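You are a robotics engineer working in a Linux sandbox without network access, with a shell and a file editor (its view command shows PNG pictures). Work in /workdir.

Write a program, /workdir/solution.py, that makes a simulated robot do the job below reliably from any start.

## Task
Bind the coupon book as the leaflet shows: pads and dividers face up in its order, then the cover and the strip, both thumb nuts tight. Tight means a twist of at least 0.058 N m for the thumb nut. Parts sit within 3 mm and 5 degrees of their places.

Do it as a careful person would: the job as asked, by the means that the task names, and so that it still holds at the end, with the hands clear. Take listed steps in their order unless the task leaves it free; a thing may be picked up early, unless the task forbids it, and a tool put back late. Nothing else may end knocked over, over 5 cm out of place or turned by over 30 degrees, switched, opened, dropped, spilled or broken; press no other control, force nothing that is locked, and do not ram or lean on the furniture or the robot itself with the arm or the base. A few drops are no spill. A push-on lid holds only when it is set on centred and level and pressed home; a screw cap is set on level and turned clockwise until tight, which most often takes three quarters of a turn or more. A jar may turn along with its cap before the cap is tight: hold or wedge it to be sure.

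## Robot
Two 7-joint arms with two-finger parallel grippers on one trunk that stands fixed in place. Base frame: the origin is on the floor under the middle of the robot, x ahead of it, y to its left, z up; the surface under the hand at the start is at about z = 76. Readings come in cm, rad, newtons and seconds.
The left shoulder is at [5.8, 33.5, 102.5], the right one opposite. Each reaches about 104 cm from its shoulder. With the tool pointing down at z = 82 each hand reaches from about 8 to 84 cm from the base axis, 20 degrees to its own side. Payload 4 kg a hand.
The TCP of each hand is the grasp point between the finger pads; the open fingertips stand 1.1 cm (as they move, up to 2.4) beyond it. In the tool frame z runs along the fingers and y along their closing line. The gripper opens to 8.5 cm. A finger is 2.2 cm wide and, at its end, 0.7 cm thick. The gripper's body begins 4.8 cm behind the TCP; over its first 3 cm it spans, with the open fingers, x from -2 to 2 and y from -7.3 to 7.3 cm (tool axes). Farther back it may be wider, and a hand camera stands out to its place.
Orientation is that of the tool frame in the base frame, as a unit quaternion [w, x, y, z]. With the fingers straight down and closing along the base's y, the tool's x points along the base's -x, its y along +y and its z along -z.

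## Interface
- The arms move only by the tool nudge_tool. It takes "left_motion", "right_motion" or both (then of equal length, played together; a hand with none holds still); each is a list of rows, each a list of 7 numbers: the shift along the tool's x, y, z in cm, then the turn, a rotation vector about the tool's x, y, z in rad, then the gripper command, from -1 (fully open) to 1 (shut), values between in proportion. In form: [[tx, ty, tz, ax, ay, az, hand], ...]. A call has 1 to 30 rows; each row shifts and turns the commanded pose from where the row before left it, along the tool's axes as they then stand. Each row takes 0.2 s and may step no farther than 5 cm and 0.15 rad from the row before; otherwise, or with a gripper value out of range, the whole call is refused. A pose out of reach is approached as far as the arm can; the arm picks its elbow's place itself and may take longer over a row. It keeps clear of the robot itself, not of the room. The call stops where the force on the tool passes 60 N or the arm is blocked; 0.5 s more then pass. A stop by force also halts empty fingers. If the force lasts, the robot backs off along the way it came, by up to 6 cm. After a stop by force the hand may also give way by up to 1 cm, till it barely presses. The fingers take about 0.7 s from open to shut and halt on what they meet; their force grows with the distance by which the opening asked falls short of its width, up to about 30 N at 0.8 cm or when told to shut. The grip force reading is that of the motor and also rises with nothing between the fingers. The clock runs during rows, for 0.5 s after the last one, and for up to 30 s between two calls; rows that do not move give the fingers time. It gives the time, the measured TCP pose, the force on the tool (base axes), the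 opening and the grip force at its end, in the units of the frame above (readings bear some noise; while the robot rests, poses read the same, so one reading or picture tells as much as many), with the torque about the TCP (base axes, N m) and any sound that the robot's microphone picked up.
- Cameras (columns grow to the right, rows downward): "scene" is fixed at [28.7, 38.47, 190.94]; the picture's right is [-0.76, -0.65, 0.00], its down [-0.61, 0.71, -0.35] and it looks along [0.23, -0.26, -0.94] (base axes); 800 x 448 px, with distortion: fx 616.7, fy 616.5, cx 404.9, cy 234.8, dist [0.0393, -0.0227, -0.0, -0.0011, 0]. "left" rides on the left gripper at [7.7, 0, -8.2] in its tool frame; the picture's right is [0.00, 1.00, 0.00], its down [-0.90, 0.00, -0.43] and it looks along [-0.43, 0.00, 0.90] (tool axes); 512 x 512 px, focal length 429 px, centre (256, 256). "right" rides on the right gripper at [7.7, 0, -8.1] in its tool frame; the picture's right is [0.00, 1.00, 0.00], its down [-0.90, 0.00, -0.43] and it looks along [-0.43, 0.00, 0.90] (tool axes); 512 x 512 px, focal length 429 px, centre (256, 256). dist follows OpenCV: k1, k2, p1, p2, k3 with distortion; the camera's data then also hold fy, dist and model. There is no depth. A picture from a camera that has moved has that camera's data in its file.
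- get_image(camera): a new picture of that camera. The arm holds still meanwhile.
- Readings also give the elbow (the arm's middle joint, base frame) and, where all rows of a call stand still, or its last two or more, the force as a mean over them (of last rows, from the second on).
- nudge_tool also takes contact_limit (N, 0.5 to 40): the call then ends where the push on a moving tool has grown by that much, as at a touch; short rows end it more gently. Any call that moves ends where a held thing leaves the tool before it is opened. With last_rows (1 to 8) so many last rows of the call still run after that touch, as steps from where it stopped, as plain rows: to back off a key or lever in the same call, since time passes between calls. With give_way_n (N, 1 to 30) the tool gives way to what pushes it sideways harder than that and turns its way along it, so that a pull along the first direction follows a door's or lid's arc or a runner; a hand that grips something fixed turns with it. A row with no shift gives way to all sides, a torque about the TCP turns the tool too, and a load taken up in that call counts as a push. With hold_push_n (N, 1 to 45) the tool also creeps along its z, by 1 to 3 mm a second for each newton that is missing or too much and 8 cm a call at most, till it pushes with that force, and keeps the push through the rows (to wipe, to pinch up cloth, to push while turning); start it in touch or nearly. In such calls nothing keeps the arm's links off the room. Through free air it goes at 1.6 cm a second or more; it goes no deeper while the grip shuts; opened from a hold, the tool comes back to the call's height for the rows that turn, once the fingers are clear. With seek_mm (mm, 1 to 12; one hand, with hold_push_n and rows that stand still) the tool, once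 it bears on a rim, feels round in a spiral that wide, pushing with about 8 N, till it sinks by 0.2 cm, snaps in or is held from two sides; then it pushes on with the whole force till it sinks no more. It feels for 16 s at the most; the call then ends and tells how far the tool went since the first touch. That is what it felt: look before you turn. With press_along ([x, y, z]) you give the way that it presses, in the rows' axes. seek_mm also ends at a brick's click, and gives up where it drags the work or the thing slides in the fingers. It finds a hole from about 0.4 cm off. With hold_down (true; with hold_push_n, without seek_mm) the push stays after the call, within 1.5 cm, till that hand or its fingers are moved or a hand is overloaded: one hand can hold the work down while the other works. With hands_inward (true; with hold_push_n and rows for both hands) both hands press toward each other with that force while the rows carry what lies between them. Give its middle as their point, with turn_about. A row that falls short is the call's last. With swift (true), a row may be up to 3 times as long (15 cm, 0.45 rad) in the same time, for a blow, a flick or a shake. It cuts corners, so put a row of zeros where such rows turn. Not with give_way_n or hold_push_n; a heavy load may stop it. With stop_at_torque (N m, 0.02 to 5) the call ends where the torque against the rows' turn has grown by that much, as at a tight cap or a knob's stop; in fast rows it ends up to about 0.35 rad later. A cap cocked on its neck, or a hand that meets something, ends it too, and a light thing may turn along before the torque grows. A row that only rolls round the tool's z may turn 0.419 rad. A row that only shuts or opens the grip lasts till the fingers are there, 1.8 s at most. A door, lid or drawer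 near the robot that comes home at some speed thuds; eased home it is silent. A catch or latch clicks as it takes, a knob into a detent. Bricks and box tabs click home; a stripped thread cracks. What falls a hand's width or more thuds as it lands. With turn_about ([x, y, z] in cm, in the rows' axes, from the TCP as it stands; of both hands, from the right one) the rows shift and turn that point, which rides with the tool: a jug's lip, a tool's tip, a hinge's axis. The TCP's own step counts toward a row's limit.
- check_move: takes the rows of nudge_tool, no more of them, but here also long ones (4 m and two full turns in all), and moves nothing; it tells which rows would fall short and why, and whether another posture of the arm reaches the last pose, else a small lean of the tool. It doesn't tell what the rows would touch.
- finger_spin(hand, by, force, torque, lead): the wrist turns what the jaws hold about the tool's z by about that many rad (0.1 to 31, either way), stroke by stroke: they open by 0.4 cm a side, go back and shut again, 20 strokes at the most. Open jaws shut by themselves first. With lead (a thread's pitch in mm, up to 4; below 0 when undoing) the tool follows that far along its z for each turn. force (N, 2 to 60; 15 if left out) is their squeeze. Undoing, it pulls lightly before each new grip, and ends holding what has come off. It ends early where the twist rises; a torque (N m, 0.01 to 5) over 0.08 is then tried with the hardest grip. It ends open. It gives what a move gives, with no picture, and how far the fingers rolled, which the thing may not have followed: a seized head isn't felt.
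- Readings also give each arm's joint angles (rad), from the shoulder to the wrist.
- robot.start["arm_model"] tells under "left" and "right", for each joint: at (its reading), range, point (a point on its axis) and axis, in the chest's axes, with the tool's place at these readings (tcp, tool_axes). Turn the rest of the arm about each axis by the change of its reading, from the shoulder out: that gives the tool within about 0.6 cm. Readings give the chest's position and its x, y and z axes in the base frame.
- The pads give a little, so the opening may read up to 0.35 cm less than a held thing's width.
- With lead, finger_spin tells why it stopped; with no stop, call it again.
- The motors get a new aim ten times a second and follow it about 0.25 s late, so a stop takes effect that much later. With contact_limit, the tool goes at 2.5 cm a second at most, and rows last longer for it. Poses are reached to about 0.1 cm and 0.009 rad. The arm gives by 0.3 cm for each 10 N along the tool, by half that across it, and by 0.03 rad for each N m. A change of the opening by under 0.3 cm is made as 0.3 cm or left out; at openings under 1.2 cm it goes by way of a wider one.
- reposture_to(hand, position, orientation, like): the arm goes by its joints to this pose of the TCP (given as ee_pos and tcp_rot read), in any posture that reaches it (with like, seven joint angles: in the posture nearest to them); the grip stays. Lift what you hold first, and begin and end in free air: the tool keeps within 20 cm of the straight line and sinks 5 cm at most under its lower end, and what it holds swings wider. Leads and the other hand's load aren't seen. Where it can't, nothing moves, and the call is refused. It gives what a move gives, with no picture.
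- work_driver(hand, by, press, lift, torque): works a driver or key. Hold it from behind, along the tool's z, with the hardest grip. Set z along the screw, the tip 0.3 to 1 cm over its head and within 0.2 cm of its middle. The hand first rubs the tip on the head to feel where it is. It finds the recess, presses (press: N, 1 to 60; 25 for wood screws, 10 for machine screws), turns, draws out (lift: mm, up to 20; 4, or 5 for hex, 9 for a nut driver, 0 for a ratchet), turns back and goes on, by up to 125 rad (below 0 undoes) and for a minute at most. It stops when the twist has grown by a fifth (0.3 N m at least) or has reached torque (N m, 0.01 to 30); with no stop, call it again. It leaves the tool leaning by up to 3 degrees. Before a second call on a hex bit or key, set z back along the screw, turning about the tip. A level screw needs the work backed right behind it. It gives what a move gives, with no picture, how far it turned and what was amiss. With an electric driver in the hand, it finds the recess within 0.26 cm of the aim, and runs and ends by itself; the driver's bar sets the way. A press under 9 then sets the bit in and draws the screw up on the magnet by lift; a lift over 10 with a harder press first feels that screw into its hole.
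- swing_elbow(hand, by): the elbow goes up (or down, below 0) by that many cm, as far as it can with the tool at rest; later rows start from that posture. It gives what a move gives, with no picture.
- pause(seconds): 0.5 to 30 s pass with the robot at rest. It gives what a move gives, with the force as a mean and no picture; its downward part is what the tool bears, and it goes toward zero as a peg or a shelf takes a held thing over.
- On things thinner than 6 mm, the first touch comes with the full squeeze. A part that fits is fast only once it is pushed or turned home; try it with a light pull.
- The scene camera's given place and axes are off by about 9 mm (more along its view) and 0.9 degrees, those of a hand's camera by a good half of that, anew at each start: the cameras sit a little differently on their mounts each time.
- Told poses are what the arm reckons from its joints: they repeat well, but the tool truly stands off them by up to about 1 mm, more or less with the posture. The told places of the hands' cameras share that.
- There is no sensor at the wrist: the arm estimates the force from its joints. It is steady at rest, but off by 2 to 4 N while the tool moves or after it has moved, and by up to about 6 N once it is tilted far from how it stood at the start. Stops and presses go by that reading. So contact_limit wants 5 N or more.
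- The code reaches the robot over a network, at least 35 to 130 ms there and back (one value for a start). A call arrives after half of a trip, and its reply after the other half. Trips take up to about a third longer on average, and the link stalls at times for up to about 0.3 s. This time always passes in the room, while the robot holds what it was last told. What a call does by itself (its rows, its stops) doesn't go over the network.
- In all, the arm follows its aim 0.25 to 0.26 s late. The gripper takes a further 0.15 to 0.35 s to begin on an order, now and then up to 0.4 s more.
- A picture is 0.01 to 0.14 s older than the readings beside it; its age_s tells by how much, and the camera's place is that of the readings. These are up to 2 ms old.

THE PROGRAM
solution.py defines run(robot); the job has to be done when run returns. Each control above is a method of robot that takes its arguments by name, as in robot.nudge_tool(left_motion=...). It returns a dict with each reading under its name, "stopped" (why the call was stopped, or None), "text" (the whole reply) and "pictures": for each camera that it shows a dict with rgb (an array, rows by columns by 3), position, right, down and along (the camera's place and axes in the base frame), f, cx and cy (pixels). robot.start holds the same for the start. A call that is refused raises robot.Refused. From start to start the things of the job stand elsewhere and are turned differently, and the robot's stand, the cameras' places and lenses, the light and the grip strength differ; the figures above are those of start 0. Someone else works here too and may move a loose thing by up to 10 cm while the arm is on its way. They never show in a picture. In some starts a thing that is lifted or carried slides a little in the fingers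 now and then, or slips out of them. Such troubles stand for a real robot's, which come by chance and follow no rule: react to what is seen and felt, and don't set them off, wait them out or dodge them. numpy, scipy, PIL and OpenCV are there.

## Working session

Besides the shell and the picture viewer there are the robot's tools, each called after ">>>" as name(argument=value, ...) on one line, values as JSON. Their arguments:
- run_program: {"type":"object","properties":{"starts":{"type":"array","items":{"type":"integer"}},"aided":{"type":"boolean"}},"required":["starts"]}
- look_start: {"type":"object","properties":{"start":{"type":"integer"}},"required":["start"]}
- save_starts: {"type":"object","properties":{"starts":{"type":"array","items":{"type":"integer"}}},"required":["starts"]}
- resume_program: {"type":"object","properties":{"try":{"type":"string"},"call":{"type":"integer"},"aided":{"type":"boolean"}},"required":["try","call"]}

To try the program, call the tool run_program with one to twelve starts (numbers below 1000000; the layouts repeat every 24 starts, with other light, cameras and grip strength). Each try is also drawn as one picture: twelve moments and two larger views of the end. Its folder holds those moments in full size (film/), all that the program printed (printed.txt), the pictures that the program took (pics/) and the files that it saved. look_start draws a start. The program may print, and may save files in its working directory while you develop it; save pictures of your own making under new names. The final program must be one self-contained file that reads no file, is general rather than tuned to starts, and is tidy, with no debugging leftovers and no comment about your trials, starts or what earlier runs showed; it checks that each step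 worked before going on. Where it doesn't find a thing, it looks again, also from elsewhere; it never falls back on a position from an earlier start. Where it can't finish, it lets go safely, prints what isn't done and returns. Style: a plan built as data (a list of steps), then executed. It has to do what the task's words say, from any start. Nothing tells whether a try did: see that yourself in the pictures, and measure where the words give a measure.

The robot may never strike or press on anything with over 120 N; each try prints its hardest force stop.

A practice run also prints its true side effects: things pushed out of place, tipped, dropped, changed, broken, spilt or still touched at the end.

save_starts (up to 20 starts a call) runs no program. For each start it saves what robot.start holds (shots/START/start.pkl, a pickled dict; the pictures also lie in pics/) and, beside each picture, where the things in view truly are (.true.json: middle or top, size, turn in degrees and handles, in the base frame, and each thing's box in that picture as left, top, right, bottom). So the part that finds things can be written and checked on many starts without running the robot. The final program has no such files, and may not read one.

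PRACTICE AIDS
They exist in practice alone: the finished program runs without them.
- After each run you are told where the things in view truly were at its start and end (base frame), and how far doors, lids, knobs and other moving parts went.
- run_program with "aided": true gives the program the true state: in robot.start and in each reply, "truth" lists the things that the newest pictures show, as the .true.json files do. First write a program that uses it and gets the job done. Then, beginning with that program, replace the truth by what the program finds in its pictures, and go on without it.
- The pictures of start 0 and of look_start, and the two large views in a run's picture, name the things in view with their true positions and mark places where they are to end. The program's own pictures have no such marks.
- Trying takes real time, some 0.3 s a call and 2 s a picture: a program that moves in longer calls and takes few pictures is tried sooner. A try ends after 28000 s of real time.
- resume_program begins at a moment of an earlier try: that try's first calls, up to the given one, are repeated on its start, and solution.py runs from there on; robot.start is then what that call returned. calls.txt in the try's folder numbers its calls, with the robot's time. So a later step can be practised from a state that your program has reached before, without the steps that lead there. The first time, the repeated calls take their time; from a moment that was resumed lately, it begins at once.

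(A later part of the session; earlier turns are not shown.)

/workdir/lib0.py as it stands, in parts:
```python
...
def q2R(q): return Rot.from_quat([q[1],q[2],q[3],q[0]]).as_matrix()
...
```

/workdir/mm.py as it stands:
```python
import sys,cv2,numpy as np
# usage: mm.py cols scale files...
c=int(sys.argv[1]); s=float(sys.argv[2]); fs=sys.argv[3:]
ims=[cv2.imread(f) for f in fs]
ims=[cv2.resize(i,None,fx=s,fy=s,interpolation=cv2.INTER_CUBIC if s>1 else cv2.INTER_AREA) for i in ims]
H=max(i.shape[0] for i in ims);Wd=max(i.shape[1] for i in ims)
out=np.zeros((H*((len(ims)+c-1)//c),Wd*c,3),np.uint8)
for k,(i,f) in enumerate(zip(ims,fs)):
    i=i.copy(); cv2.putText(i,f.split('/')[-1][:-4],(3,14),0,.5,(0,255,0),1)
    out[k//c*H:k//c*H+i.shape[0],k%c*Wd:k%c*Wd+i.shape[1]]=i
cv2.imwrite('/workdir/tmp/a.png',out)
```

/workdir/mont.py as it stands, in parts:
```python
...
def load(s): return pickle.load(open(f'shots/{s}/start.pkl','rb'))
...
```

View /workdir/tmp/a.png

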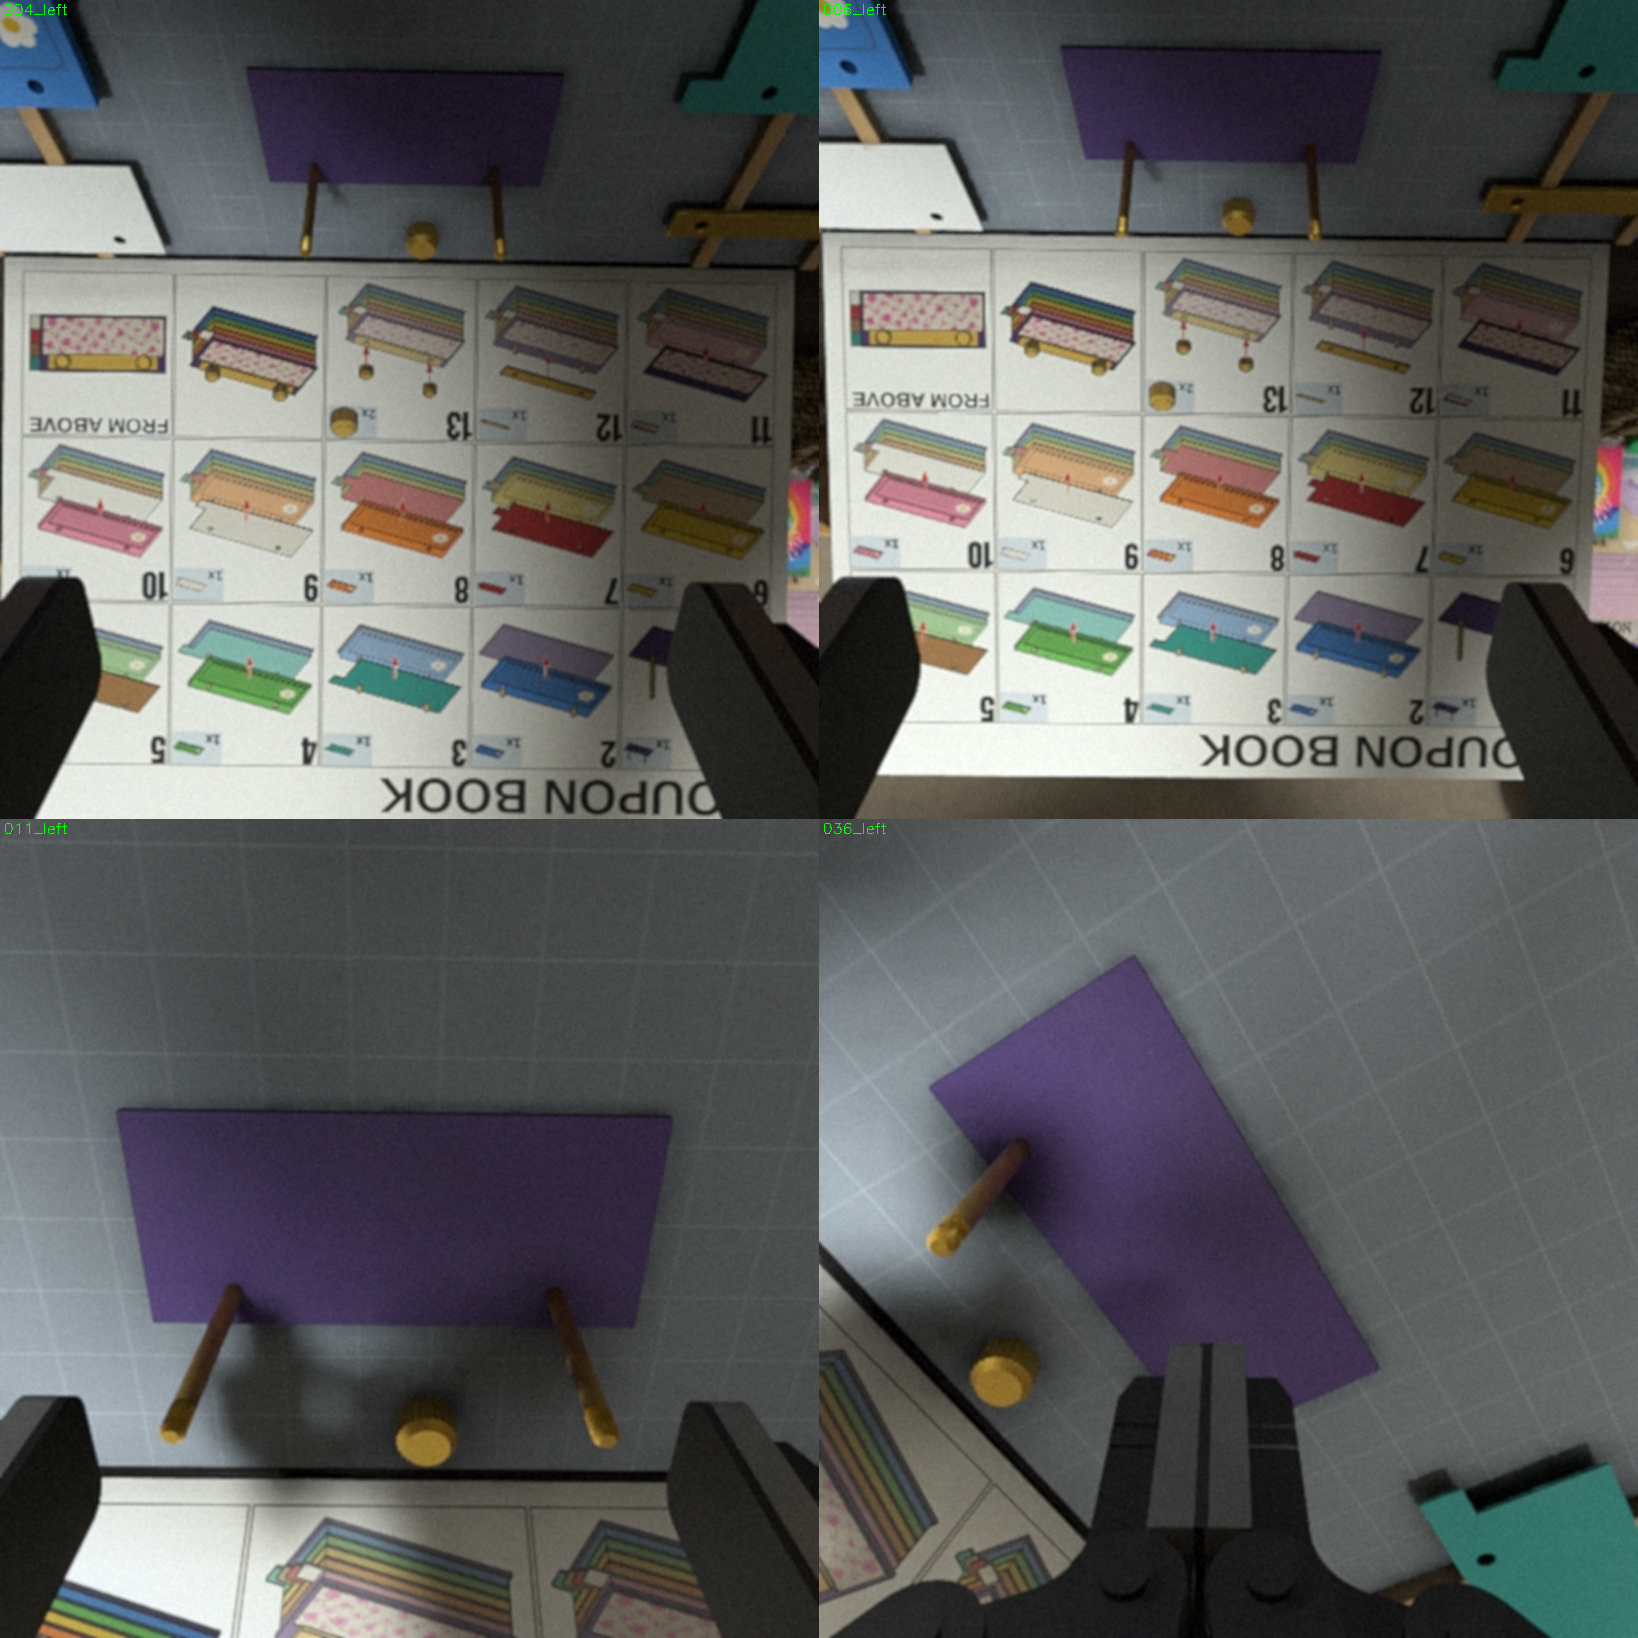

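```bash
cd /workdir; cat > kin.py <<'E'
import numpy as np
from scipy.spatial.transform import Rotation as Rot
def skew(a): return np.array([[0,-a[2],a[1]],[a[2],0,-a[0]],[-a[1],a[0],0]])
class Kin:
    def __init__(s,start,h):
        m=start['arm_model'][h]; s.at=np.array(m['at']); s.lim=np.array(m['range'])
        C=np.array(start['chest axes']).T; c=np.array(start['chest position'])
        s.pt=np.array(m['point'])@C.T+c; s.ax=np.array(m['axis'])@C.T; s.ax/=np.linalg.norm(s.ax,axis=1)[:,None]
        s.tcp=C@np.array(m['tcp'])+c; s.R=Rot.from_matrix(C@np.array(m['tool_axes']).T).as_matrix()
        s.K=[skew(a) for a in s.ax]; s.K2=[k@k for k in s.K]
    def fk(s,q):
        R=np.eye(3);t=np.zeros(3);P=np.empty((7,3));A=np.empty((7,3))
        for i in range(7):
            P[i]=R@s.pt[i]+t;A[i]=R@s.ax[i];d=q[i]-s.at[i]
            R=R@(np.eye(3)+np.sin(d)*s.K[i]+(1-np.cos(d))*s.K2[i]); t=P[i]-R@s.pt[i]
        return R@s.tcp+t,R@s.R,P,A
    def ik(s,p,R,q0,n=60):
        q=np.array(q0,float)
        for _ in range(n):
            x,Q,P,A=s.fk(q)
            e=np.r_[(p-x)/30,Rot.from_matrix(R@Q.T).as_rotvec()]
            if np.abs(e).max()<2e-4: return q,True
            J=np.vstack([np.cross(A,x-P).T/30,A.T])
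            dq=J.T@np.linalg.solve(J@J.T+1e-3*np.eye(6),e)
            q=np.clip(q+dq*min(1,0.3/np.abs(dq).max()),s.lim[:,0],s.lim[:,1])
        return q,False
E
cat > t1.py <<'E'
from kin import *; from lib0 import *
import json
st=pickle.load(open('shots/8/start.pkl','rb')); K=Kin(st,'left')
for tag,h,r,l in pickle.load(open('runs/004_start8/log.pkl','rb')):
    p,R,P,A=K.fk(l['left_joint angles']); Q=q2R(l['left_tcp_rot']); x=np.array(l['left_ee_pos'])
    c=r['pictures']['left']; C=np.array([c['right'],c['down'],c['along']]).T
    print(np.array(l['left_joint angles']),p-x,np.degrees(Rot.from_matrix(R@Q.T).as_rotvec()),'cam',Q.T@(c['position']-x),np.degrees(Rot.from_matrix(Q.T@C).as_rotvec()), np.linalg.norm(P[5]-P[1]), c['f'])
print(K.fk(np.zeros(7))[2])
for s in range(28):
    st=pickle.load(open(f'shots/{s}/start.pkl','rb'))
    o=''
    for h in ('left','right'):
        c=st['pictures'][h]; C=np.array([c['right'],c['down'],c['along']]).T; Q=q2R(st[h+'_tcp_rot']); x=np.array(st[h+'_ee_pos'])
        o+=f" {Q.T@(c['position']-x)} {np.degrees(Rot.from_matrix(Q.T@C).as_rotvec())} {c['f']} {c['cx']} {c.get('dist')} q={np.array(st[h+'_joint angles']).round(1)}"
    print(s,o)
E
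python3 t1.py
```

```text
[-0.164  0.03   0.115  1.99  -0.002  1.121 -2.862] [-0.021 -0.011 -0.035] [-0.011  0.097  0.005] cam [ 7.754  0.116 -8.115] [-19.924 -20.049  88.35 ] 41.070004160697295 428.6
[-0.108 -0.344  0.363  2.466 -0.346  0.476 -2.389] [0.064 0.013 0.04 ] [ 0.05   0.002 -0.063] cam [ 7.777  0.097 -8.174] [-19.899 -19.972  88.375] 26.53531510991193 428.6
[-0.175 -0.393  0.375  2.529 -0.49   0.445 -2.185] [ 0.009 -0.02   0.011] [ 0.089  0.025 -0.046] cam [ 7.756  0.069 -8.187] [-19.984 -19.968  88.356] 24.570050201855 428.6
[-0.134  0.419  0.096  1.927 -0.051  0.799 -2.892] [ 0.044 -0.033  0.027] [-0.102 -0.141  0.094] cam [ 7.792  0.079 -8.109] [-20.035 -20.189  88.242] 42.90122452968489 428.6
[-0.119  0.469  0.124  1.97  -0.091  0.705 -2.841] [0.028 0.039 0.037] [ 0.1   -0.077  0.014] cam [ 7.794  0.132 -8.076] [-20.06  -20.047  88.319] 41.662848148719725 428.6
[ 0.618  0.766  1.3    2.032 -0.874  1.058 -3.061] [-0.033 -0.05   0.012] [-0.011  0.036 -0.069] cam [ 7.643  0.117 -8.09 ] [-19.89  -19.977  88.362] 40.23240374092557 428.6
[ 0.616  0.764  1.299  2.032 -0.873  1.058 -3.061] [-0.038 -0.039  0.035] [ 0.068 -0.033 -0.023] cam [ 7.677  0.092 -8.07 ] [-20.021 -20.069  88.374] 40.23225650820331 428.6
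[ 0.616  0.764  1.299  2.032 -0.873  1.058 -3.061] [-0.038 -0.039  0.045] [ 0.068 -0.033 -0.023] cam [ 7.673  0.106 -8.07 ] [-20.028 -20.065  88.378] 40.23225650820331 428.6
[ 0.616  0.764  1.299  2.032 -0.873  1.058 -3.061] [-0.038 -0.039  0.045] [-0.088  0.01  -0.024] cam [ 7.66   0.107 -8.09 ] [-19.873 -19.976  88.385] 40.23225650820331 428.6
[ 0.616  0.764  1.299  2.032 -0.873  1.058 -3.061] [-0.038 -0.039  0.045] [-0.088  0.01  -0.024] cam [ 7.651  0.112 -8.1  ] [-19.873 -19.975  88.388] 40.23225650820331 428.6
[ 0.616  0.764  1.299  2.032 -0.873  1.058 -3.061] [-0.038 -0.039  0.045] [-0.088  0.01  -0.024] cam [ 7.655  0.098 -8.1  ] [-19.872 -19.979  88.386] 40.23225650820331 428.6
[ 0.616  0.764  1.299  2.032 -0.873  1.058 -3.061] [-0.038 -0.039  0.045] [-0.088  0.01  -0.024] cam [ 7.66   0.107 -8.09 ] [-19.873 -19.975  88.388] 40.23225650820331 428.6
[[  5.997  32.989  89.65 ]
 [  5.995  33.522 102.49 ]
 [  6.     34.158 123.53 ]
 [  6.     33.531 144.57 ]
 [  6.004  32.89  165.417]
 [  6.004  32.87  176.01 ]
 [  6.007  32.85  192.75 ]]
0  [ 7.6   0.02 -8.08] [-20.086 -19.947  88.368] 428.6 256.0 None q=[-0.5  0.4  0.4  1.4 -0.2  1.4 -2.2] [ 7.68 -0.02 -8.23] [-20.123 -19.946  88.309] 428.6 256.0 None q=[-0.6  0.3 -1.3  1.5  0.3  1.5  2.5]
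1  [ 7.8   -0.086 -8.09 ] [-20.151 -19.992  88.372] 428.6 256.0 None q=[-0.3  0.5 -0.8  1.5  0.4  1.3  2.6] [ 7.7    0.032 -8.28 ] [-20.06  -20.077  88.388] 428.6 256.0 None q=[-0.6  0.6 -1.2  1.6  0.6  1.4  2.4]
2  [ 7.78   0.066 -8.11 ] [-20.004 -20.031  88.427] 428.6 256.0 None q=[ 0.1  0.2 -0.3  1.5  0.1  1.5  2.7] [ 7.67  0.   -8.24] [-20.002 -19.993  88.383] 428.6 256.0 None q=[ 0.   0.3 -0.6  1.4  0.2  1.5  2.5]
3  [ 7.736 -0.131 -8.104] [-20.054 -19.987  88.334] 428.6 256.0 None q=[-0.6  0.1  0.2  1.6 -0.   1.4 -2.4] [ 7.73  0.01 -8.23] [-20.015 -20.047  88.333] 428.6 256.0 None q=[-0.1  0.3 -0.7  1.4  0.2  1.5  2.5]
4  [ 7.74 -0.08 -8.12] [-19.996 -20.029  88.392] 428.6 256.0 None q=[ 0.2  0.6 -0.5  1.2  0.3  1.4  2.5] [ 7.714 -0.02  -8.225] [-19.974 -19.997  88.359] 428.6 256.0 None q=[ 0.6  0.6  1.2  1.5 -0.5  1.4 -2.6]
5  [ 7.764  0.102 -8.095] [-19.99  -19.945  88.38 ] 428.6 256.0 None q=[ 2.1 -0.5  1.6  1.7  0.5  1.5  2.6] [ 7.66  0.03 -8.24] [-20.012 -19.971  88.349] 428.6 256.0 None q=[-0.   0.3 -0.7  1.5  0.2  1.4  2.5]
6  [ 7.814 -0.07  -8.106] [-19.881 -19.899  88.451] 428.6 256.0 None q=[-0.3  0.2  0.4  1.6 -0.1  1.4 -2.5] [ 7.714  0.025 -8.245] [-19.899 -19.892  88.364] 428.6 256.0 None q=[ 0.9  0.5  0.   1.3 -0.   1.3  2.2]
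7  [ 7.644 -0.095 -8.095] [-19.985 -19.899  88.401] 428.6 256.0 None q=[ 0.   0.2 -0.5  1.6  0.1  1.4  2.7] [ 7.704 -0.024 -8.215] [-19.964 -20.02   88.352] 428.6 256.0 None q=[-0.3  0.3 -1.   1.4  0.2  1.5  2.5]
8  [ 7.82  0.07 -8.1 ] [-20.026 -20.054  88.343] 428.6 256.0 None q=[-0.5  0.4  0.2  1.4 -0.1  1.3 -2.4] [ 7.67   0.031 -8.23 ] [-19.945 -20.026  88.35 ] 428.6 256.0 None q=[ 0.9  0.5  0.   1.3 -0.   1.3  2.2]
9  [ 7.78   0.094 -8.1  ] [-20.063 -19.94   88.346] 428.6 256.0 None q=[-0.1  0.2  0.6  1.4 -0.1  1.5 -2.4] [ 7.66   0.045 -8.28 ] [-20.023 -19.975  88.424] 428.6 256.0 None q=[ 0.8  0.7  0.   0.9 -0.   1.6  2.3]
10  [ 7.56 -0.03 -8.09] [-19.909 -19.97   88.359] 428.6 256.0 None q=[ 0.2  0.4 -0.4  1.3  0.2  1.4  2.5] [ 7.713 -0.063 -8.286] [-19.839 -19.942  88.372] 428.6 256.0 None q=[-0.7  0.6 -1.2  1.5  0.5  1.5  2.6]
11  [ 7.59  -0.094 -8.12 ] [-19.953 -20.112  88.361] 428.6 256.0 None q=[-0.4  0.6 -1.1  1.4  0.5  1.5  2.5] [ 7.71 -0.05 -8.3 ] [-19.933 -20.003  88.319] 428.6 256.0 None q=[ 0.   0.3 -0.6  1.3  0.2  1.5  2.5]
12  [ 7.61   0.125 -8.1  ] [-20.061 -19.975  88.482] 428.6 256.0 None q=[-0.5  0.4 -1.3  1.5  0.4  1.5  2.4] [ 7.64  0.01 -8.24] [-20.099 -20.015  88.453] 428.6 256.0 None q=[ 0.   0.4 -0.7  1.4  0.2  1.4  2.4]
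13  [ 7.764  0.056 -8.096] [-19.966 -19.968  88.412] 428.6 256.0 None q=[-0.2  0.5  0.5  1.3 -0.3  1.3 -2.4] [ 7.72   0.056 -8.24 ] [-20.009 -20.014  88.337] 428.6 256.0 None q=[ 0.8  0.6  0.   0.9 -0.   1.6  2.4]
14  [ 7.797  0.055 -8.111] [-19.949 -19.898  88.294] 428.6 256.0 None q=[ 0.1  0.2  0.6  1.6 -0.1  1.4 -2.7] [ 7.71  0.03 -8.25] [-20.03  -19.982  88.355] 428.6 256.0 None q=[ 0.8  0.4  0.   1.3 -0.   1.4  2.3]
15  [ 7.61 -0.06 -8.08] [-20.103 -19.997  88.405] 428.6 256.0 None q=[-0.6  0.6 -1.2  1.6  0.5  1.4  2.5] [ 7.69 -0.04 -8.23] [-20.037 -19.916  88.369] 428.6 256.0 None q=[-0.   0.5 -0.7  1.3  0.3  1.4  2.5]
16  [ 7.38 -0.08 -7.29] [-19.947 -19.936  88.353] 428.6 256.0 None q=[-0.2  0.2  0.5  1.4 -0.1  1.5 -2.5] [ 7.72  0.03 -8.23] [-19.96  -19.965  88.413] 428.6 256.0 None q=[ 0.8  0.4  0.   1.3 -0.   1.5  2.3]
17  [ 7.72 -0.1  -8.13] [-20.02  -20.072  88.467] 428.6 256.0 None q=[-0.   0.3  0.6  1.5 -0.1  1.4 -2.5] [ 7.42  0.   -7.61] [-19.992 -20.024  88.473] 428.6 256.0 None q=[ 0.8  0.4 -0.   1.4  0.   1.4  2.3]
18  [ 7.724  0.09  -8.105] [-20.092 -19.897  88.399] 428.6 256.0 None q=[-0.1  0.3  0.6  1.4 -0.2  1.5 -2.4] [ 7.66  0.05 -8.24] [-20.132 -19.961  88.357] 428.6 256.0 None q=[ 0.8  0.4 -0.   1.5  0.   1.3  2.3]
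19  [ 7.53  -0.044 -8.08 ] [-19.938 -20.027  88.294] 428.6 256.0 None q=[-0.6  0.6 -1.2  1.5  0.6  1.4  2.6] [ 7.7  -0.02 -8.23] [-19.949 -19.986  88.308] 428.6 256.0 None q=[-0.1  0.3 -0.7  1.5  0.2  1.5  2.6]
20  [ 7.87  0.11 -8.03] [-19.979 -19.998  88.411] 428.6 256.0 None q=[-0.6  0.6 -1.4  1.4  0.6  1.6  2.4] [ 7.66  0.03 -8.22] [-20.013 -20.012  88.372] 428.6 256.0 None q=[ 0.   0.4 -0.7  1.4  0.2  1.4  2.4]
21  [ 7.694 -0.125 -8.105] [-19.904 -20.088  88.481] 428.6 256.0 None q=[-0.5  0.6 -1.2  1.5  0.6  1.4  2.4] [ 7.72 -0.01 -8.23] [-19.976 -20.065  88.401] 428.6 256.0 None q=[-0.   0.3 -0.7  1.4  0.2  1.4  2.5]
22  [ 7.86 -0.06 -8.09] [-19.931 -20.047  88.334] 428.6 256.0 None q=[-0.3  0.4  0.4  1.4 -0.2  1.3 -2.4] [ 7.71  0.03 -8.28] [-19.989 -20.053  88.29 ] 428.6 256.0 None q=[ 0.8  0.4 -0.   1.4  0.   1.3  2.3]
23  [ 7.73 -0.04 -8.1 ] [-19.936 -20.038  88.387] 428.6 256.0 None q=[-0.6  0.1  0.2  1.7 -0.   1.3 -2.4] [ 7.684  0.02  -8.225] [-19.935 -19.98   88.392] 428.6 256.0 None q=[-0.6  0.5 -1.3  1.4  0.5  1.6  2.5]
24  [ 7.846 -0.054 -8.084] [-20.104 -19.954  88.417] 428.6 256.0 None q=[-0.   0.3 -0.7  1.5  0.2  1.4  2.5] [ 7.71   0.057 -8.28 ] [-20.016 -19.988  88.393] 428.6 256.0 None q=[-0.7  0.3 -1.3  1.5  0.3  1.5  2.5]
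25  [ 7.734 -0.08  -8.095] [-20.014 -19.911  88.276] 428.6 256.0 None q=[-0.6  0.1  0.2  1.7 -0.   1.3 -2.4] [ 7.724  0.    -8.245] [-20.025 -19.909  88.287] 428.6 256.0 None q=[-0.5  0.6 -1.2  1.5  0.6  1.4  2.4]
26  [ 7.594 -0.05  -8.125] [-19.998 -19.984  88.369] 428.6 256.0 None q=[-0.6  0.6 -1.3  1.4  0.6  1.5  2.5] [ 7.67  -0.032 -8.22 ] [-20.078 -19.977  88.3  ] 428.6 256.0 None q=[ 0.2  0.3 -0.5  1.3  0.2  1.5  2.5]
27  [ 7.71 -0.09 -8.13] [-20.055 -20.009  88.384] 428.6 256.0 None q=[-0.3  0.4 -0.7  1.5  0.3  1.4  2.7] [ 7.71  0.   -8.23] [-20.007 -20.007  88.376] 428.6 256.0 None q=[-0.5  0.6 -1.2  1.5  0.5  1.4  2.5]
```

```bash
cd /workdir; cat > lib0.py <<'E'
import numpy as np, cv2, pickle, time
from scipy.spatial.transform import Rotation as Rot
np.set_printoptions(precision=3,suppress=True,linewidth=200)
def q2R(q): return Rot.from_quat([q[1],q[2],q[3],q[0]]).as_matrix()
def G(w): return float(np.clip(1-w/4.26,-1,1))
def tip(w): return 1.05+np.sqrt(5.715**2-(w/2-0.49)**2)-4.304
class X:
    def __init__(s,robot):
        s.r=robot; s.last=robot.start; s.grip={'left':-1,'right':-1}; s.log=[]; s.n=0; s.poses=[]
    def pose(s,h): return np.array(s.last[h+'_ee_pos']),q2R(s.last[h+'_tcp_rot'])
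    def rows(s,h,p,R,grip=None,step=4.0,ang=0.14):
        p0,R0=s.pose(h); rv=Rot.from_matrix(R0.T@R).as_rotvec()
        n=int(max(1,np.ceil(np.linalg.norm(p-p0)/step),np.ceil(np.linalg.norm(rv)/ang)))
        g=s.grip[h] if grip is None else grip
        s.grip[h]=g
        out=[];Rc=R0
        for i in range(n):
            out.append([*map(float,Rc.T@(p-p0)/n),*map(float,rv/n),float(g)]); Rc=Rc@Rot.from_rotvec(rv/n).as_matrix()
        return out
    def rep(s,h,what,p=None,R=None):
        q,Q=s.pose(h)
        e='' if p is None else f"err {q-p} rot {np.degrees(Rot.from_matrix(Q@R.T).as_rotvec()).round(2)}"
        print(what,h[0],q,e,'F',s.last[h+'_wrist_force'],'M',s.last[h+'_moment'],'w',s.last[h+'_width'],s.last[h+'_grip_force'],'stop',s.last['stopped'],'q',np.round(s.last[h+'_joint angles'],2),s.last.get('sound',''),'t',s.last['time_s'])
        ex=[k for k in s.last if not k.startswith(('left_','right_','chest','left joints','right joints')) and k not in('stopped','text','time_s','truth','pictures')]
        if ex: print('   EXTRA',{k:s.last[k] for k in ex})
    def move(s,h,p,R,grip=None,step=4.0,still=0,**k):
        p=np.array(p,float)
        rows=s.rows(h,p,R,grip,step)+[[0]*6+[float(s.grip[h])]]*still
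        for i in range(0,len(rows),30):
            s.last=s.r.nudge_tool(**{h+'_motion':rows[i:i+30]},**k)
            if s.last['stopped']: break
        s.rep(h,'move',p,R)
        return s.last
    def hand(s,h,w,n=1):
        s.grip[h]=G(w); s.last=s.r.nudge_tool(**{h+'_motion':[[0]*6+[G(w)]]*n}); s.rep(h,f'hand {w}')
    def pic(s,h,tag=''):
        r=s.r.get_image(camera=h)
        s.log.append((tag,h,r,s.last)); pickle.dump(s.log,open('log.pkl','wb'))
        s.truth={t['name']:t for t in r.get('truth',[])}
        return r
def frame(yaw_deg):
    a=np.radians(yaw_deg); return np.array([[np.cos(a),-np.sin(a),0],[np.sin(a),np.cos(a),0],[0,0,1]])
def tool(B,az,tilt=0,roll=0):
    """camera side (tool x) toward azimuth az in the board frame; tilt leans the wrist toward the camera side"""
    R=frame(az)@np.diag([1,-1,-1.])
    return B@R@Rot.from_euler('x',roll,degrees=True).as_matrix()@Rot.from_euler('y',-tilt,degrees=True).as_matrix()
E
cat lib0.py > solution.py; cat >> solution.py <<'E'
def run(robot):
    x=X(robot)
    T={t['name']:t for t in robot.start['truth']}
    o=np.array(T['binding strip']['centre']); o[2]=0; B=frame(T['binding strip']['yaw'])
    W=lambda u,v,z: o+B@np.array([u,v,z])
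    x.move('right',[30,-40,110],x.pose('right')[1])
    h='left'
    x.move(h,W(18,-10,100),tool(B,200))
    for (u,v,z,az,t) in [(18,-4,90,180,0),(18,-4,86,180,0),(20,-4,86,180,-25),(16,-4,88,180,15),(18,-3,86,240,0),(18,-3,86,120,0),(18,-3,88,70,0),(18,-3,88,0,0),(18,-4,90,90,0),(18,-4,90,180,0)]:
        x.move(h,W(u,v,z),tool(B,az,t),still=2); x.pic(h,'cal')
    R=tool(B,180)
    print('repeat')
    for i in range(4): x.move(h,W(18,-4,90),R)
    for i in range(3): x.hand(h,8.52)
    for d in (0.02,0.05,0.1,0.2,0.2,0.15,0.1):
        x.move(h,W(18+d,-4+d,90),R)
    print('touch')
    for w in (8.5,5.4,1.6):
        x.move(h,W(20,-17.5,81),R,grip=G(w),still=3); x.pic(h,f'w{w}')
        x.move(h,W(20,-17.5,76.6+tip(w)+0.5),R)
        x.move(h,W(20,-17.5,76.6+tip(w)-0.4),R,step=0.1,contact_limit=6); print('expected',76.6+tip(w))
        x.last=robot.pause(seconds=0.5); x.rep(h,'pause')
    x.move(h,W(20,-17.5,86),R,grip=G(6.6))
    x.move(h,W(36,-8.7,86),R,still=2); x.pic(h,'blue')
    x.move(h,W(36,-8.7,81),R,still=2); x.pic(h,'blue')
    x.move(h,W(36,-8.7,77.25+tip(5.4)),R,step=1); x.pic(h,'blue')
    x.hand(h,5.1); x.pic(h,'held')
    x.move(h,W(36,-8.7,86),R,step=2); x.pic(h,'held')
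    x.move(h,W(18,-6,85.3),R,still=2); x.pic(h,'held')
    x.move(h,W(18,-4.2,85.3),R,still=2); x.pic(h,'held')
E
```

```text
(no output)
```

>>> run_program(starts=[9], aided=true)

```text
start 9: the program ran to its end; ended at 72 s after 66 calls; force stops 0; side effects: book blue is still touched; picture: runs/005_start9/film.png
truly, at the start (base frame, cm): blue coupon pad middle [40.0, 18.0, 77.7], turned -90.0 degrees; teal tab divider middle [40.0, 53.4, 77.5], turned -90.0 degrees; green coupon pad middle [48.7, 70.5, 77.7], turned -90.0 degrees; brown tab divider middle [48.7, 0.9, 77.5], turned -90.0 degrees; yellow coupon pad middle [40.0, 1.5, 77.7], turned -90.0 degrees; red tab divider middle [31.3, 69.9, 77.5], turned -90.0 degrees; orange coupon pad middle [31.3, 54.0, 77.7], turned -90.0 degrees; white tab divider middle [48.7, 17.4, 77.5], turned -90.0 degrees; pink coupon pad middle [40.0, 70.5, 77.7], turned -90.0 degrees; floral front cover middle [31.3, 18.0, 77.5], turned -90.0 degrees; binding strip middle [48.7, 54.0, 77.5], turned -90.0 degrees; thumb nut middle [36.3, 36.4, 77.2], turned 120.0 degrees; thumb nut middle [36.3, 29.2, 77.2], turned 47.0 degrees; box lid middle [62.0, -1.0, 85.7], turned -90.0 degrees; gift box middle [62.0, -1.0, 80.8], turned -90.0 degrees; blue card offcut middle [66.0, 13.0, 76.0], turned -28.0 degrees
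truly, at the end (base frame, cm): blue coupon pad middle [44.6, 36.0, 83.8], turned -90.0 degrees; teal tab divider middle [40.0, 53.4, 77.5], turned -90.0 degrees; green coupon pad middle [48.7, 70.5, 77.7], turned -90.0 degrees; brown tab divider middle [48.7, 0.9, 77.5], turned -90.0 degrees; yellow coupon pad middle [40.0, 1.5, 77.7], turned -90.0 degrees; red tab divider middle [31.3, 69.9, 77.5], turned -90.0 degrees; orange coupon pad middle [31.3, 54.0, 77.7], turned -90.0 degrees; white tab divider middle [48.7, 17.4, 77.5], turned -90.0 degrees; pink coupon pad middle [40.0, 70.5, 77.7], turned -90.0 degrees; floral front cover middle [31.3, 18.0, 77.5], turned -90.0 degrees; binding strip middle [48.7, 54.0, 77.5], turned -90.0 degrees; thumb nut middle [36.3, 36.4, 77.2], turned 120.0 degrees; thumb nut middle [36.3, 29.2, 77.2], turned 47.0 degrees; back cover middle [44.5, 36.0, 79.3], turned -90.0 degrees; grey work board middle [39.5, 36.0, 76.7], turned -90.0 degrees; book leaflet middle [62.6, 35.9, 89.3], turned -90.0 degrees
truly, parts that move: top right drawer cabinet drawer slides from 0 (shut) to 315 (open) mm: 0 at the start, 0 to 0 on the way, 0 at the end
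3] rot [-0.32  0.    0.  ] F [0.8, -0.7, -0.2] M [0.16, 0.14, -0.11] w 1.63 0.0 stop None q [-0.07  0.37 -0.03  2.45  0.01  0.32 -1.53]  t 55.6
move l [31.29 34.01 79.54] err [ 0.09   0.01  -0.013] rot [ 0.32 -0.    0.  ] F [1.7, 0.2, 1.4] M [0.16, 0.21, 0.46] w 1.63 0.1 stop None q [-0.04  0.42 -0.    2.46  0.02  0.26 -1.56]  t 56.5
move l [31.16 34.   79.  ] err [-0.04   0.     0.347] rot [ 0.32 -0.    0.  ] F [1.6, 0.7, 1.4] M [0.0, 0.29, 0.17] w 1.63 0.1 stop stopped in row 9 (left hand): the force on the tool changed by as much as was asked; the commanded pose now lies on the row's line, as far along as the tool got q [-0.04  0.44  0.    2.47  0.02  0.23 -1.56]  t 58.8
   EXTRA {'stopped in row 9 (left hand)': "the force on the tool changed by as much as was asked; the commanded pose now lies on the row's line, as far along as the tool got"}
expected 79.05258610729742
pause l [31.18 34.   79.  ]  F [1.6, 0.6, 1.1] M [-0.01, 0.29, 0.17] w 1.63 0.1 stop None q [-0.04  0.44  0.    2.47  0.02  0.23 -1.56]  t 59.8
move l [31.23 34.11 86.01] err [0.03 0.11 0.01] rot [-0.57  0.08  0.  ] F [1.4, -0.1, 0.6] M [-0.09, 0.17, -0.09] w 6.6 0.1 stop None q [-0.08  0.21 -0.02  2.38 -0.01  0.56 -1.5 ]  t 61.3
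move l [39.92 17.91 85.95] err [-0.08 -0.09 -0.05] rot [ 0.16 -0.   -0.16] F [1.2, 1.9, -1.2] M [-0.26, 0.42, 0.08] w 6.6 0.0 stop None q [ 0.38  0.42 -0.05  2.03  0.04  0.7  -2.02]  t 63.3
move l [40.03 18.03 81.  ] err [0.03 0.03 0.  ] rot [ 0.24 -0.08 -0.16] F [0.6, 0.7, -0.3] M [-0.14, 0.15, 0.13] w 6.6 0.0 stop None q [ 0.37  0.53 -0.06  2.08  0.06  0.54 -2.04]  t 64.7
move l [39.96 18.01 79.2 ] err [-0.04   0.01  -0.066] rot [-0.08 -0.24  0.4 ] F [1.4, 0.3, 0.6] M [-0.02, 0.22, 0.21] w 6.6 0.1 stop None q [ 0.38  0.56 -0.05  2.1   0.06  0.48 -2.05]  t 65.7
hand 5.1 l [39.98 18.01 79.24]  F [1.5, 0.2, 0.6] M [-0.02, 0.2, 0.23] w 5.41 17.0 stop None q [ 0.37  0.56 -0.05  2.1   0.06  0.48 -2.05]  t 66.9
move l [40.01 18.02 86.07] err [0.01 0.02 0.07] rot [0.   0.16 0.  ] F [3.9, 0.8, 0.3] M [-0.02, 0.58, -0.03] w 5.41 17.0 stop None q [ 0.36  0.42 -0.06  2.02  0.04  0.7  -2.02]  t 68.3
move l [42.76 36.02 85.2 ] err [ 0.06  0.02 -0.1 ] rot [ 0.08  0.08 -0.32] F [2.8, -0.9, 0.5] M [0.19, 0.23, -0.01] w 5.41 17.2 stop None q [-0.12  0.43 -0.04  2.04  0.03  0.67 -1.52]  t 70.4
move l [44.59 36.02 85.33] err [0.09 0.02 0.03] rot [-0.32  0.32  0.16] F [1.8, -0.1, 0.4] M [-0.11, 0.34, 0.0] w 5.41 17.5 stop None q [-0.12  0.46 -0.04  1.98  0.02  0.71 -1.51]  t 71.6
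```

```bash
cd /workdir; cut -c1-230 runs/005_start9/printed.txt | head -42; ls runs/005_start9/pics | grep png | tr '\n' ' '; P=runs/005_start9/pics; python3 mm.py 3 1 $(ls $P/*left.png | tail -7) $(ls $P/*left.png | sed -n '3,4p')
```

```text
move r [ 29.95 -39.99 109.93] err [-0.05  0.01 -0.07] rot [ 0.23 -0.11  0.  ] F [-0.8, -0.6, -0.2] M [0.07, -0.09, -0.11] w 8.52 0.1 stop None q [ 0.9  -0.32  0.85  1.84  0.23  1.51  3.06]  t 3.6
move l [38.67 35.95 99.97] err [-0.03 -0.05 -0.03] rot [ 0.2   0.28 -0.21] F [1.4, 0.8, 0.4] M [0.05, 0.44, 0.2] w 8.52 0.1 stop None q [ 0.15  0.1   0.26  1.91 -0.03  1.13 -1.79]  t 5.9
move l [44.82 36.08 90.06] err [0.12 0.08 0.06] rot [-0.24 -0.24  0.4 ] F [2.1, 0.7, 0.2] M [-0.14, 0.5, 0.12] w 8.52 0.2 stop None q [ 0.07  0.37  0.2   1.93 -0.1   0.85 -1.39]  t 7.5
move l [44.69 35.97 86.01] err [-0.01 -0.03  0.01] rot [0.24 0.08 0.  ] F [2.6, 0.1, 0.3] M [0.1, 0.38, 0.08] w 8.52 0.1 stop None q [ 0.07  0.44  0.2   1.98 -0.12  0.73 -1.37]  t 9.0
move l [44.68 34.05 86.02] err [-0.02  0.05  0.02] rot [-0.25 -0.15 -0.45] F [1.6, 0.9, 0.8] M [-0.21, 0.33, 0.19] w 8.52 0.0 stop None q [ 0.63  0.55  0.47  1.97  0.26  0.78 -1.97]  t 10.8
move l [44.7  37.96 87.97] err [ 0.   -0.04 -0.03] rot [ 0.29 -0.08  0.01] F [3.3, -0.9, 1.3] M [0.1, 0.46, -0.08] w 8.52 0.1 stop None q [-0.38  0.46 -0.08  1.9  -0.27  0.88 -1.08]  t 12.9
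move l [45.68 36.   86.  ] err [-0.02  0.    0.  ] rot [-0.36 -0.02  0.09] F [1.5, -0.4, 0.4] M [0.02, 0.28, 0.16] w 8.52 0.0 stop None q [ 0.15  0.47  0.32  1.95 -0.22  0.76 -2.32]  t 15.5
move l [45.64 35.96 85.98] err [-0.06 -0.04 -0.02] rot [0.22 0.06 0.13] F [1.5, 0.5, 0.4] M [0.1, 0.27, 0.12] w 8.52 0.0 stop None q [-0.24  0.48 -0.23  1.94  0.16  0.75 -0.6 ]  t 19.5
move l [45.74 36.03 88.09] err [0.04 0.03 0.09] rot [0.25 0.07 0.19] F [2.2, -1.3, -0.5] M [0.22, 0.6, -0.05] w 8.52 0.0 stop None q [-0.43  0.48 -0.49  1.9   0.3   0.84  0.13]  t 21.9
move l [45.68 36.   87.95] err [-0.02  0.   -0.05] rot [-0.41  0.24 -0.16] F [0.7, -1.1, -0.7] M [0.2, 0.2, -0.03] w 8.52 0.1 stop None q [-0.66  0.58 -0.83  1.9   0.53  0.91  1.14]  t 24.8
move l [44.66 36.03 90.01] err [-0.04  0.03  0.01] rot [-0.23 -0.34 -0.11] F [2.6, 0.2, -0.9] M [0.08, 0.54, -0.09] w 8.52 0.0 stop None q [-0.41  0.41 -0.44  1.92  0.22  0.86 -0.14]  t 28.2
move l [44.7  36.   89.99] err [ 0.    0.   -0.01] rot [ 0.32 -0.    0.  ] F [1.3, 0.7, 1.2] M [-0.06, 0.24, 0.01] w 8.52 0.1 stop None q [-0.09  0.37 -0.02  1.92  0.02  0.85 -1.51]  t 31.6
repeat
move l [44.7  36.   89.99] err [ 0.    0.   -0.01] rot [ 0.32 -0.    0.  ] F [1.4, 0.7, 1.3] M [-0.05, 0.27, 0.02] w 8.52 0.0 stop None q [-0.09  0.37 -0.02  1.92  0.02  0.85 -1.51]  t 32.4
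move l [44.69 36.02 89.98] err [-0.01  0.02 -0.02] rot [-0.32  0.    0.  ] F [1.3, 2.0, -0.3] M [-0.16, 0.26, -0.01] w 8.52 0.0 stop None q [-0.11  0.37 -0.03  1.92  0.    0.85 -1.49]  t 33.2
move l [44.7  36.02 89.99] err [ 0.    0.02 -0.01] rot [-0.32  0.    0.  ] F [1.1, 2.1, -0.2] M [-0.19, 0.23, -0.01] w 8.52 0.0 stop None q [-0.11  0.37 -0.03  1.92  0.    0.85 -1.49]  t 33.9
move l [44.7  35.98 90.1 ] err [ 0.   -0.02  0.1 ] rot [0.24 0.08 0.  ] F [1.3, 0.7, -1.2] M [0.0, 0.2, -0.08] w 8.52 0.1 stop None q [-0.09  0.37 -0.02  1.92  0.02  0.85 -1.51]  t 34.7
hand 8.52 l [44.69 35.98 90.08]  F [1.3, 0.7, -1.3] M [0.0, 0.22, -0.07] w 8.52 0.0 stop None q [-0.09  0.37 -0.02  1.92  0.02  0.85 -1.51]  t 35.4
hand 8.52 l [44.69 35.98 90.08]  F [1.2, 0.7, -1.2] M [-0.01, 0.2, -0.07] w 8.52 0.0 stop None q [-0.09  0.37 -0.02  1.92  0.02  0.85 -1.51]  t 36.2
hand 8.52 l [44.69 35.98 90.09]  F [1.2, 0.8, -1.3] M [-0.02, 0.19, -0.07] w 8.52 0.1 stop None q [-0.09  0.37 -0.02  1.92  0.02  0.85 -1.51]  t 37.0
move l [44.73 35.99 89.95] err [ 0.01  0.01 -0.05] rot [0.24 0.08 0.  ] F [1.0, 0.2, -1.0] M [-0.04, 0.24, -0.09] w 8.52 0.0 stop None q [-0.09  0.37 -0.02  1.92  0.02  0.85 -1.51]  t 37.7
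move l [44.76 35.92 89.98] err [ 0.01 -0.03 -0.02] rot [-0.16  0.    0.  ] F [1.2, 0.2, -0.1] M [0.08, 0.3, -0.01] w 8.52 0.0 stop None q [-0.13  0.37 -0.06  1.92  0.03  0.85 -1.52]  t 38.6
move l [44.77 35.93 89.98] err [-0.03  0.03 -0.02] rot [-0.16  0.    0.  ] F [1.2, 0.4, 0.0] M [0.05, 0.29, 0.01] w 8.52 0.1 stop None q [-0.13  0.37 -0.06  1.92  0.03  0.85 -1.52]  t 39.3
move l [44.93 35.77 90.08] err [ 0.03 -0.03  0.08] rot [-0.24  0.08  0.  ] F [0.9, 0.4, -0.3] M [-0.04, 0.11, 0.02] w 8.52 0.0 stop None q [-0.12  0.38 -0.06  1.91  0.03  0.86 -1.52]  t 40.1
move l [44.92 35.77 89.97] err [ 0.02 -0.03 -0.03] rot [ 0.16 -0.32  0.  ] F [1.0, 0.4, 0.4] M [-0.05, 0.17, 0.19] w 8.52 0.1 stop None q [-0.12  0.37 -0.06  1.92  0.03  0.84 -1.53]  t 40.8
move l [44.83 35.84 89.98] err [-0.02 -0.01 -0.02] rot [0.16 0.49 0.  ] F [1.4, -0.6, 0.3] M [0.14, 0.15, 0.12] w 8.52 0.0 stop None q [-0.12  0.38 -0.06  1.91  0.03  0.86 -1.53]  t 41.6
move l [44.81 35.91 90.02] err [0.01 0.01 0.02] rot [ 0.16 -0.32  0.  ] F [2.1, -0.9, -0.4] M [0.18, 0.29, 0.22] w 8.52 0.0 stop None q [-0.12  0.37 -0.06  1.92  0.03  0.84 -1.52]  t 42.4
touch
move l [31.12 33.99 81.04] err [-0.08 -0.01  0.04] rot [-0.24  0.08  0.  ] F [2.3, 0.4, -0.3] M [0.11, 0.49, 0.11] w 8.52 0.1 stop None q [-0.08  0.37 -0.04  2.44  0.03  0.33 -1.56]  t 44.5
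move l [31.19 34.   78.05] err [-0.01  0.   -0.1 ] rot [ 0.08 -0.08  0.08] F [2.7, -1.2, -0.2] M [0.36, 0.33, 0.33] w 8.52 0.1 stop None q [-0.05  0.48 -0.01  2.48  0.04  0.19 -1.57]  t 45.3
move l [31.29 34.02 77.67] err [0.09 0.02 0.42] rot [ 0.16 -0.    0.  ] F [1.2, -1.9, 1.2] M [0.15, 0.24, 0.32] w 8.52 0.0 stop stopped in row 9 (left hand): the force on the tool changed by as much as was asked; the commanded pos
   EXTRA {'stopped in row 9 (left hand)': "the force on the tool changed by as much as was asked; the commanded pose now lies on the row's line, as far along as the tool got"}
expected 77.64990810775508
pause l [31.28 34.02 77.67]  F [1.1, -1.8, 1.2] M [0.12, 0.23, 0.35] w 8.52 0.0 stop None q [-0.05  0.49 -0.01  2.48  0.04  0.18 -1.56]  t 48.7
move l [31.18 34.   80.98] err [-0.02  0.   -0.02] rot [ 0.16 -0.    0.  ] F [1.0, 0.2, -0.8] M [0.08, 0.11, -0.01] w 5.44 0.1 stop None q [-0.06  0.37 -0.02  2.45  0.02  0.32 -1.55]  t 50.0
move l [31.22 34.   79.11] err [ 0.02   0.    -0.006] rot [0.08 0.08 0.08] F [1.8, 0.1, 1.3] M [-0.01, 0.18, 0.24] w 5.44 0.1 stop None q [-0.05  0.44 -0.01  2.46  0.02  0.24 -1.55]  t 50.9
move l [31.24 34.03 78.6 ] err [0.04  0.03  0.384] rot [-0.32  0.    0.  ] F [1.1, 0.7, 0.9] M [-0.16, 0.18, 0.29] w 5.44 0.0 stop stopped in row 9 (left hand): the force on the tool changed by as much as was asked; the commanded 
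   EXTRA {'stopped in row 9 (left hand)': "the force on the tool changed by as much as was asked; the commanded pose now lies on the row's line, as far along as the tool got"}
expected 78.61640083864594
pause l [31.24 34.03 78.6 ]  F [1.2, 0.7, 1.1] M [-0.16, 0.2, 0.27] w 5.44 0.0 stop None q [-0.07  0.46 -0.02  2.47  0.02  0.22 -1.54]  t 54.2
move l [31.1  33.95 80.97] err [-0.1  -0.05 -0.03] rot [-0.32  0.    0.  ] F [0.8, -0.7, -0.2] M [0.16, 0.14, -0.11] w 1.63 0.0 stop None q [-0.07  0.37 -0.03  2.45  0.01  0.32 -1.53]  t 55.6
move l [31.29 34.01 79.54] err [ 0.09   0.01  -0.013] rot [ 0.32 -0.    0.  ] F [1.7, 0.2, 1.4] M [0.16, 0.21, 0.46] w 1.63 0.1 stop None q [-0.04  0.42 -0.    2.46  0.02  0.26 -1.56]  t 56.5
000_left.png 000_right.png 000_scene.png 005_left.png 007_left.png 009_left.png 012_left.png 014_left.png 017_left.png 019_left.png 022_left.png 024_left.png 027_left.png 045_left.png 051_left.png 057_left.png 064_left.png 067_left.png 069_left.png 071_left.png 073_left.png 076_left.png 078_left.png 
```

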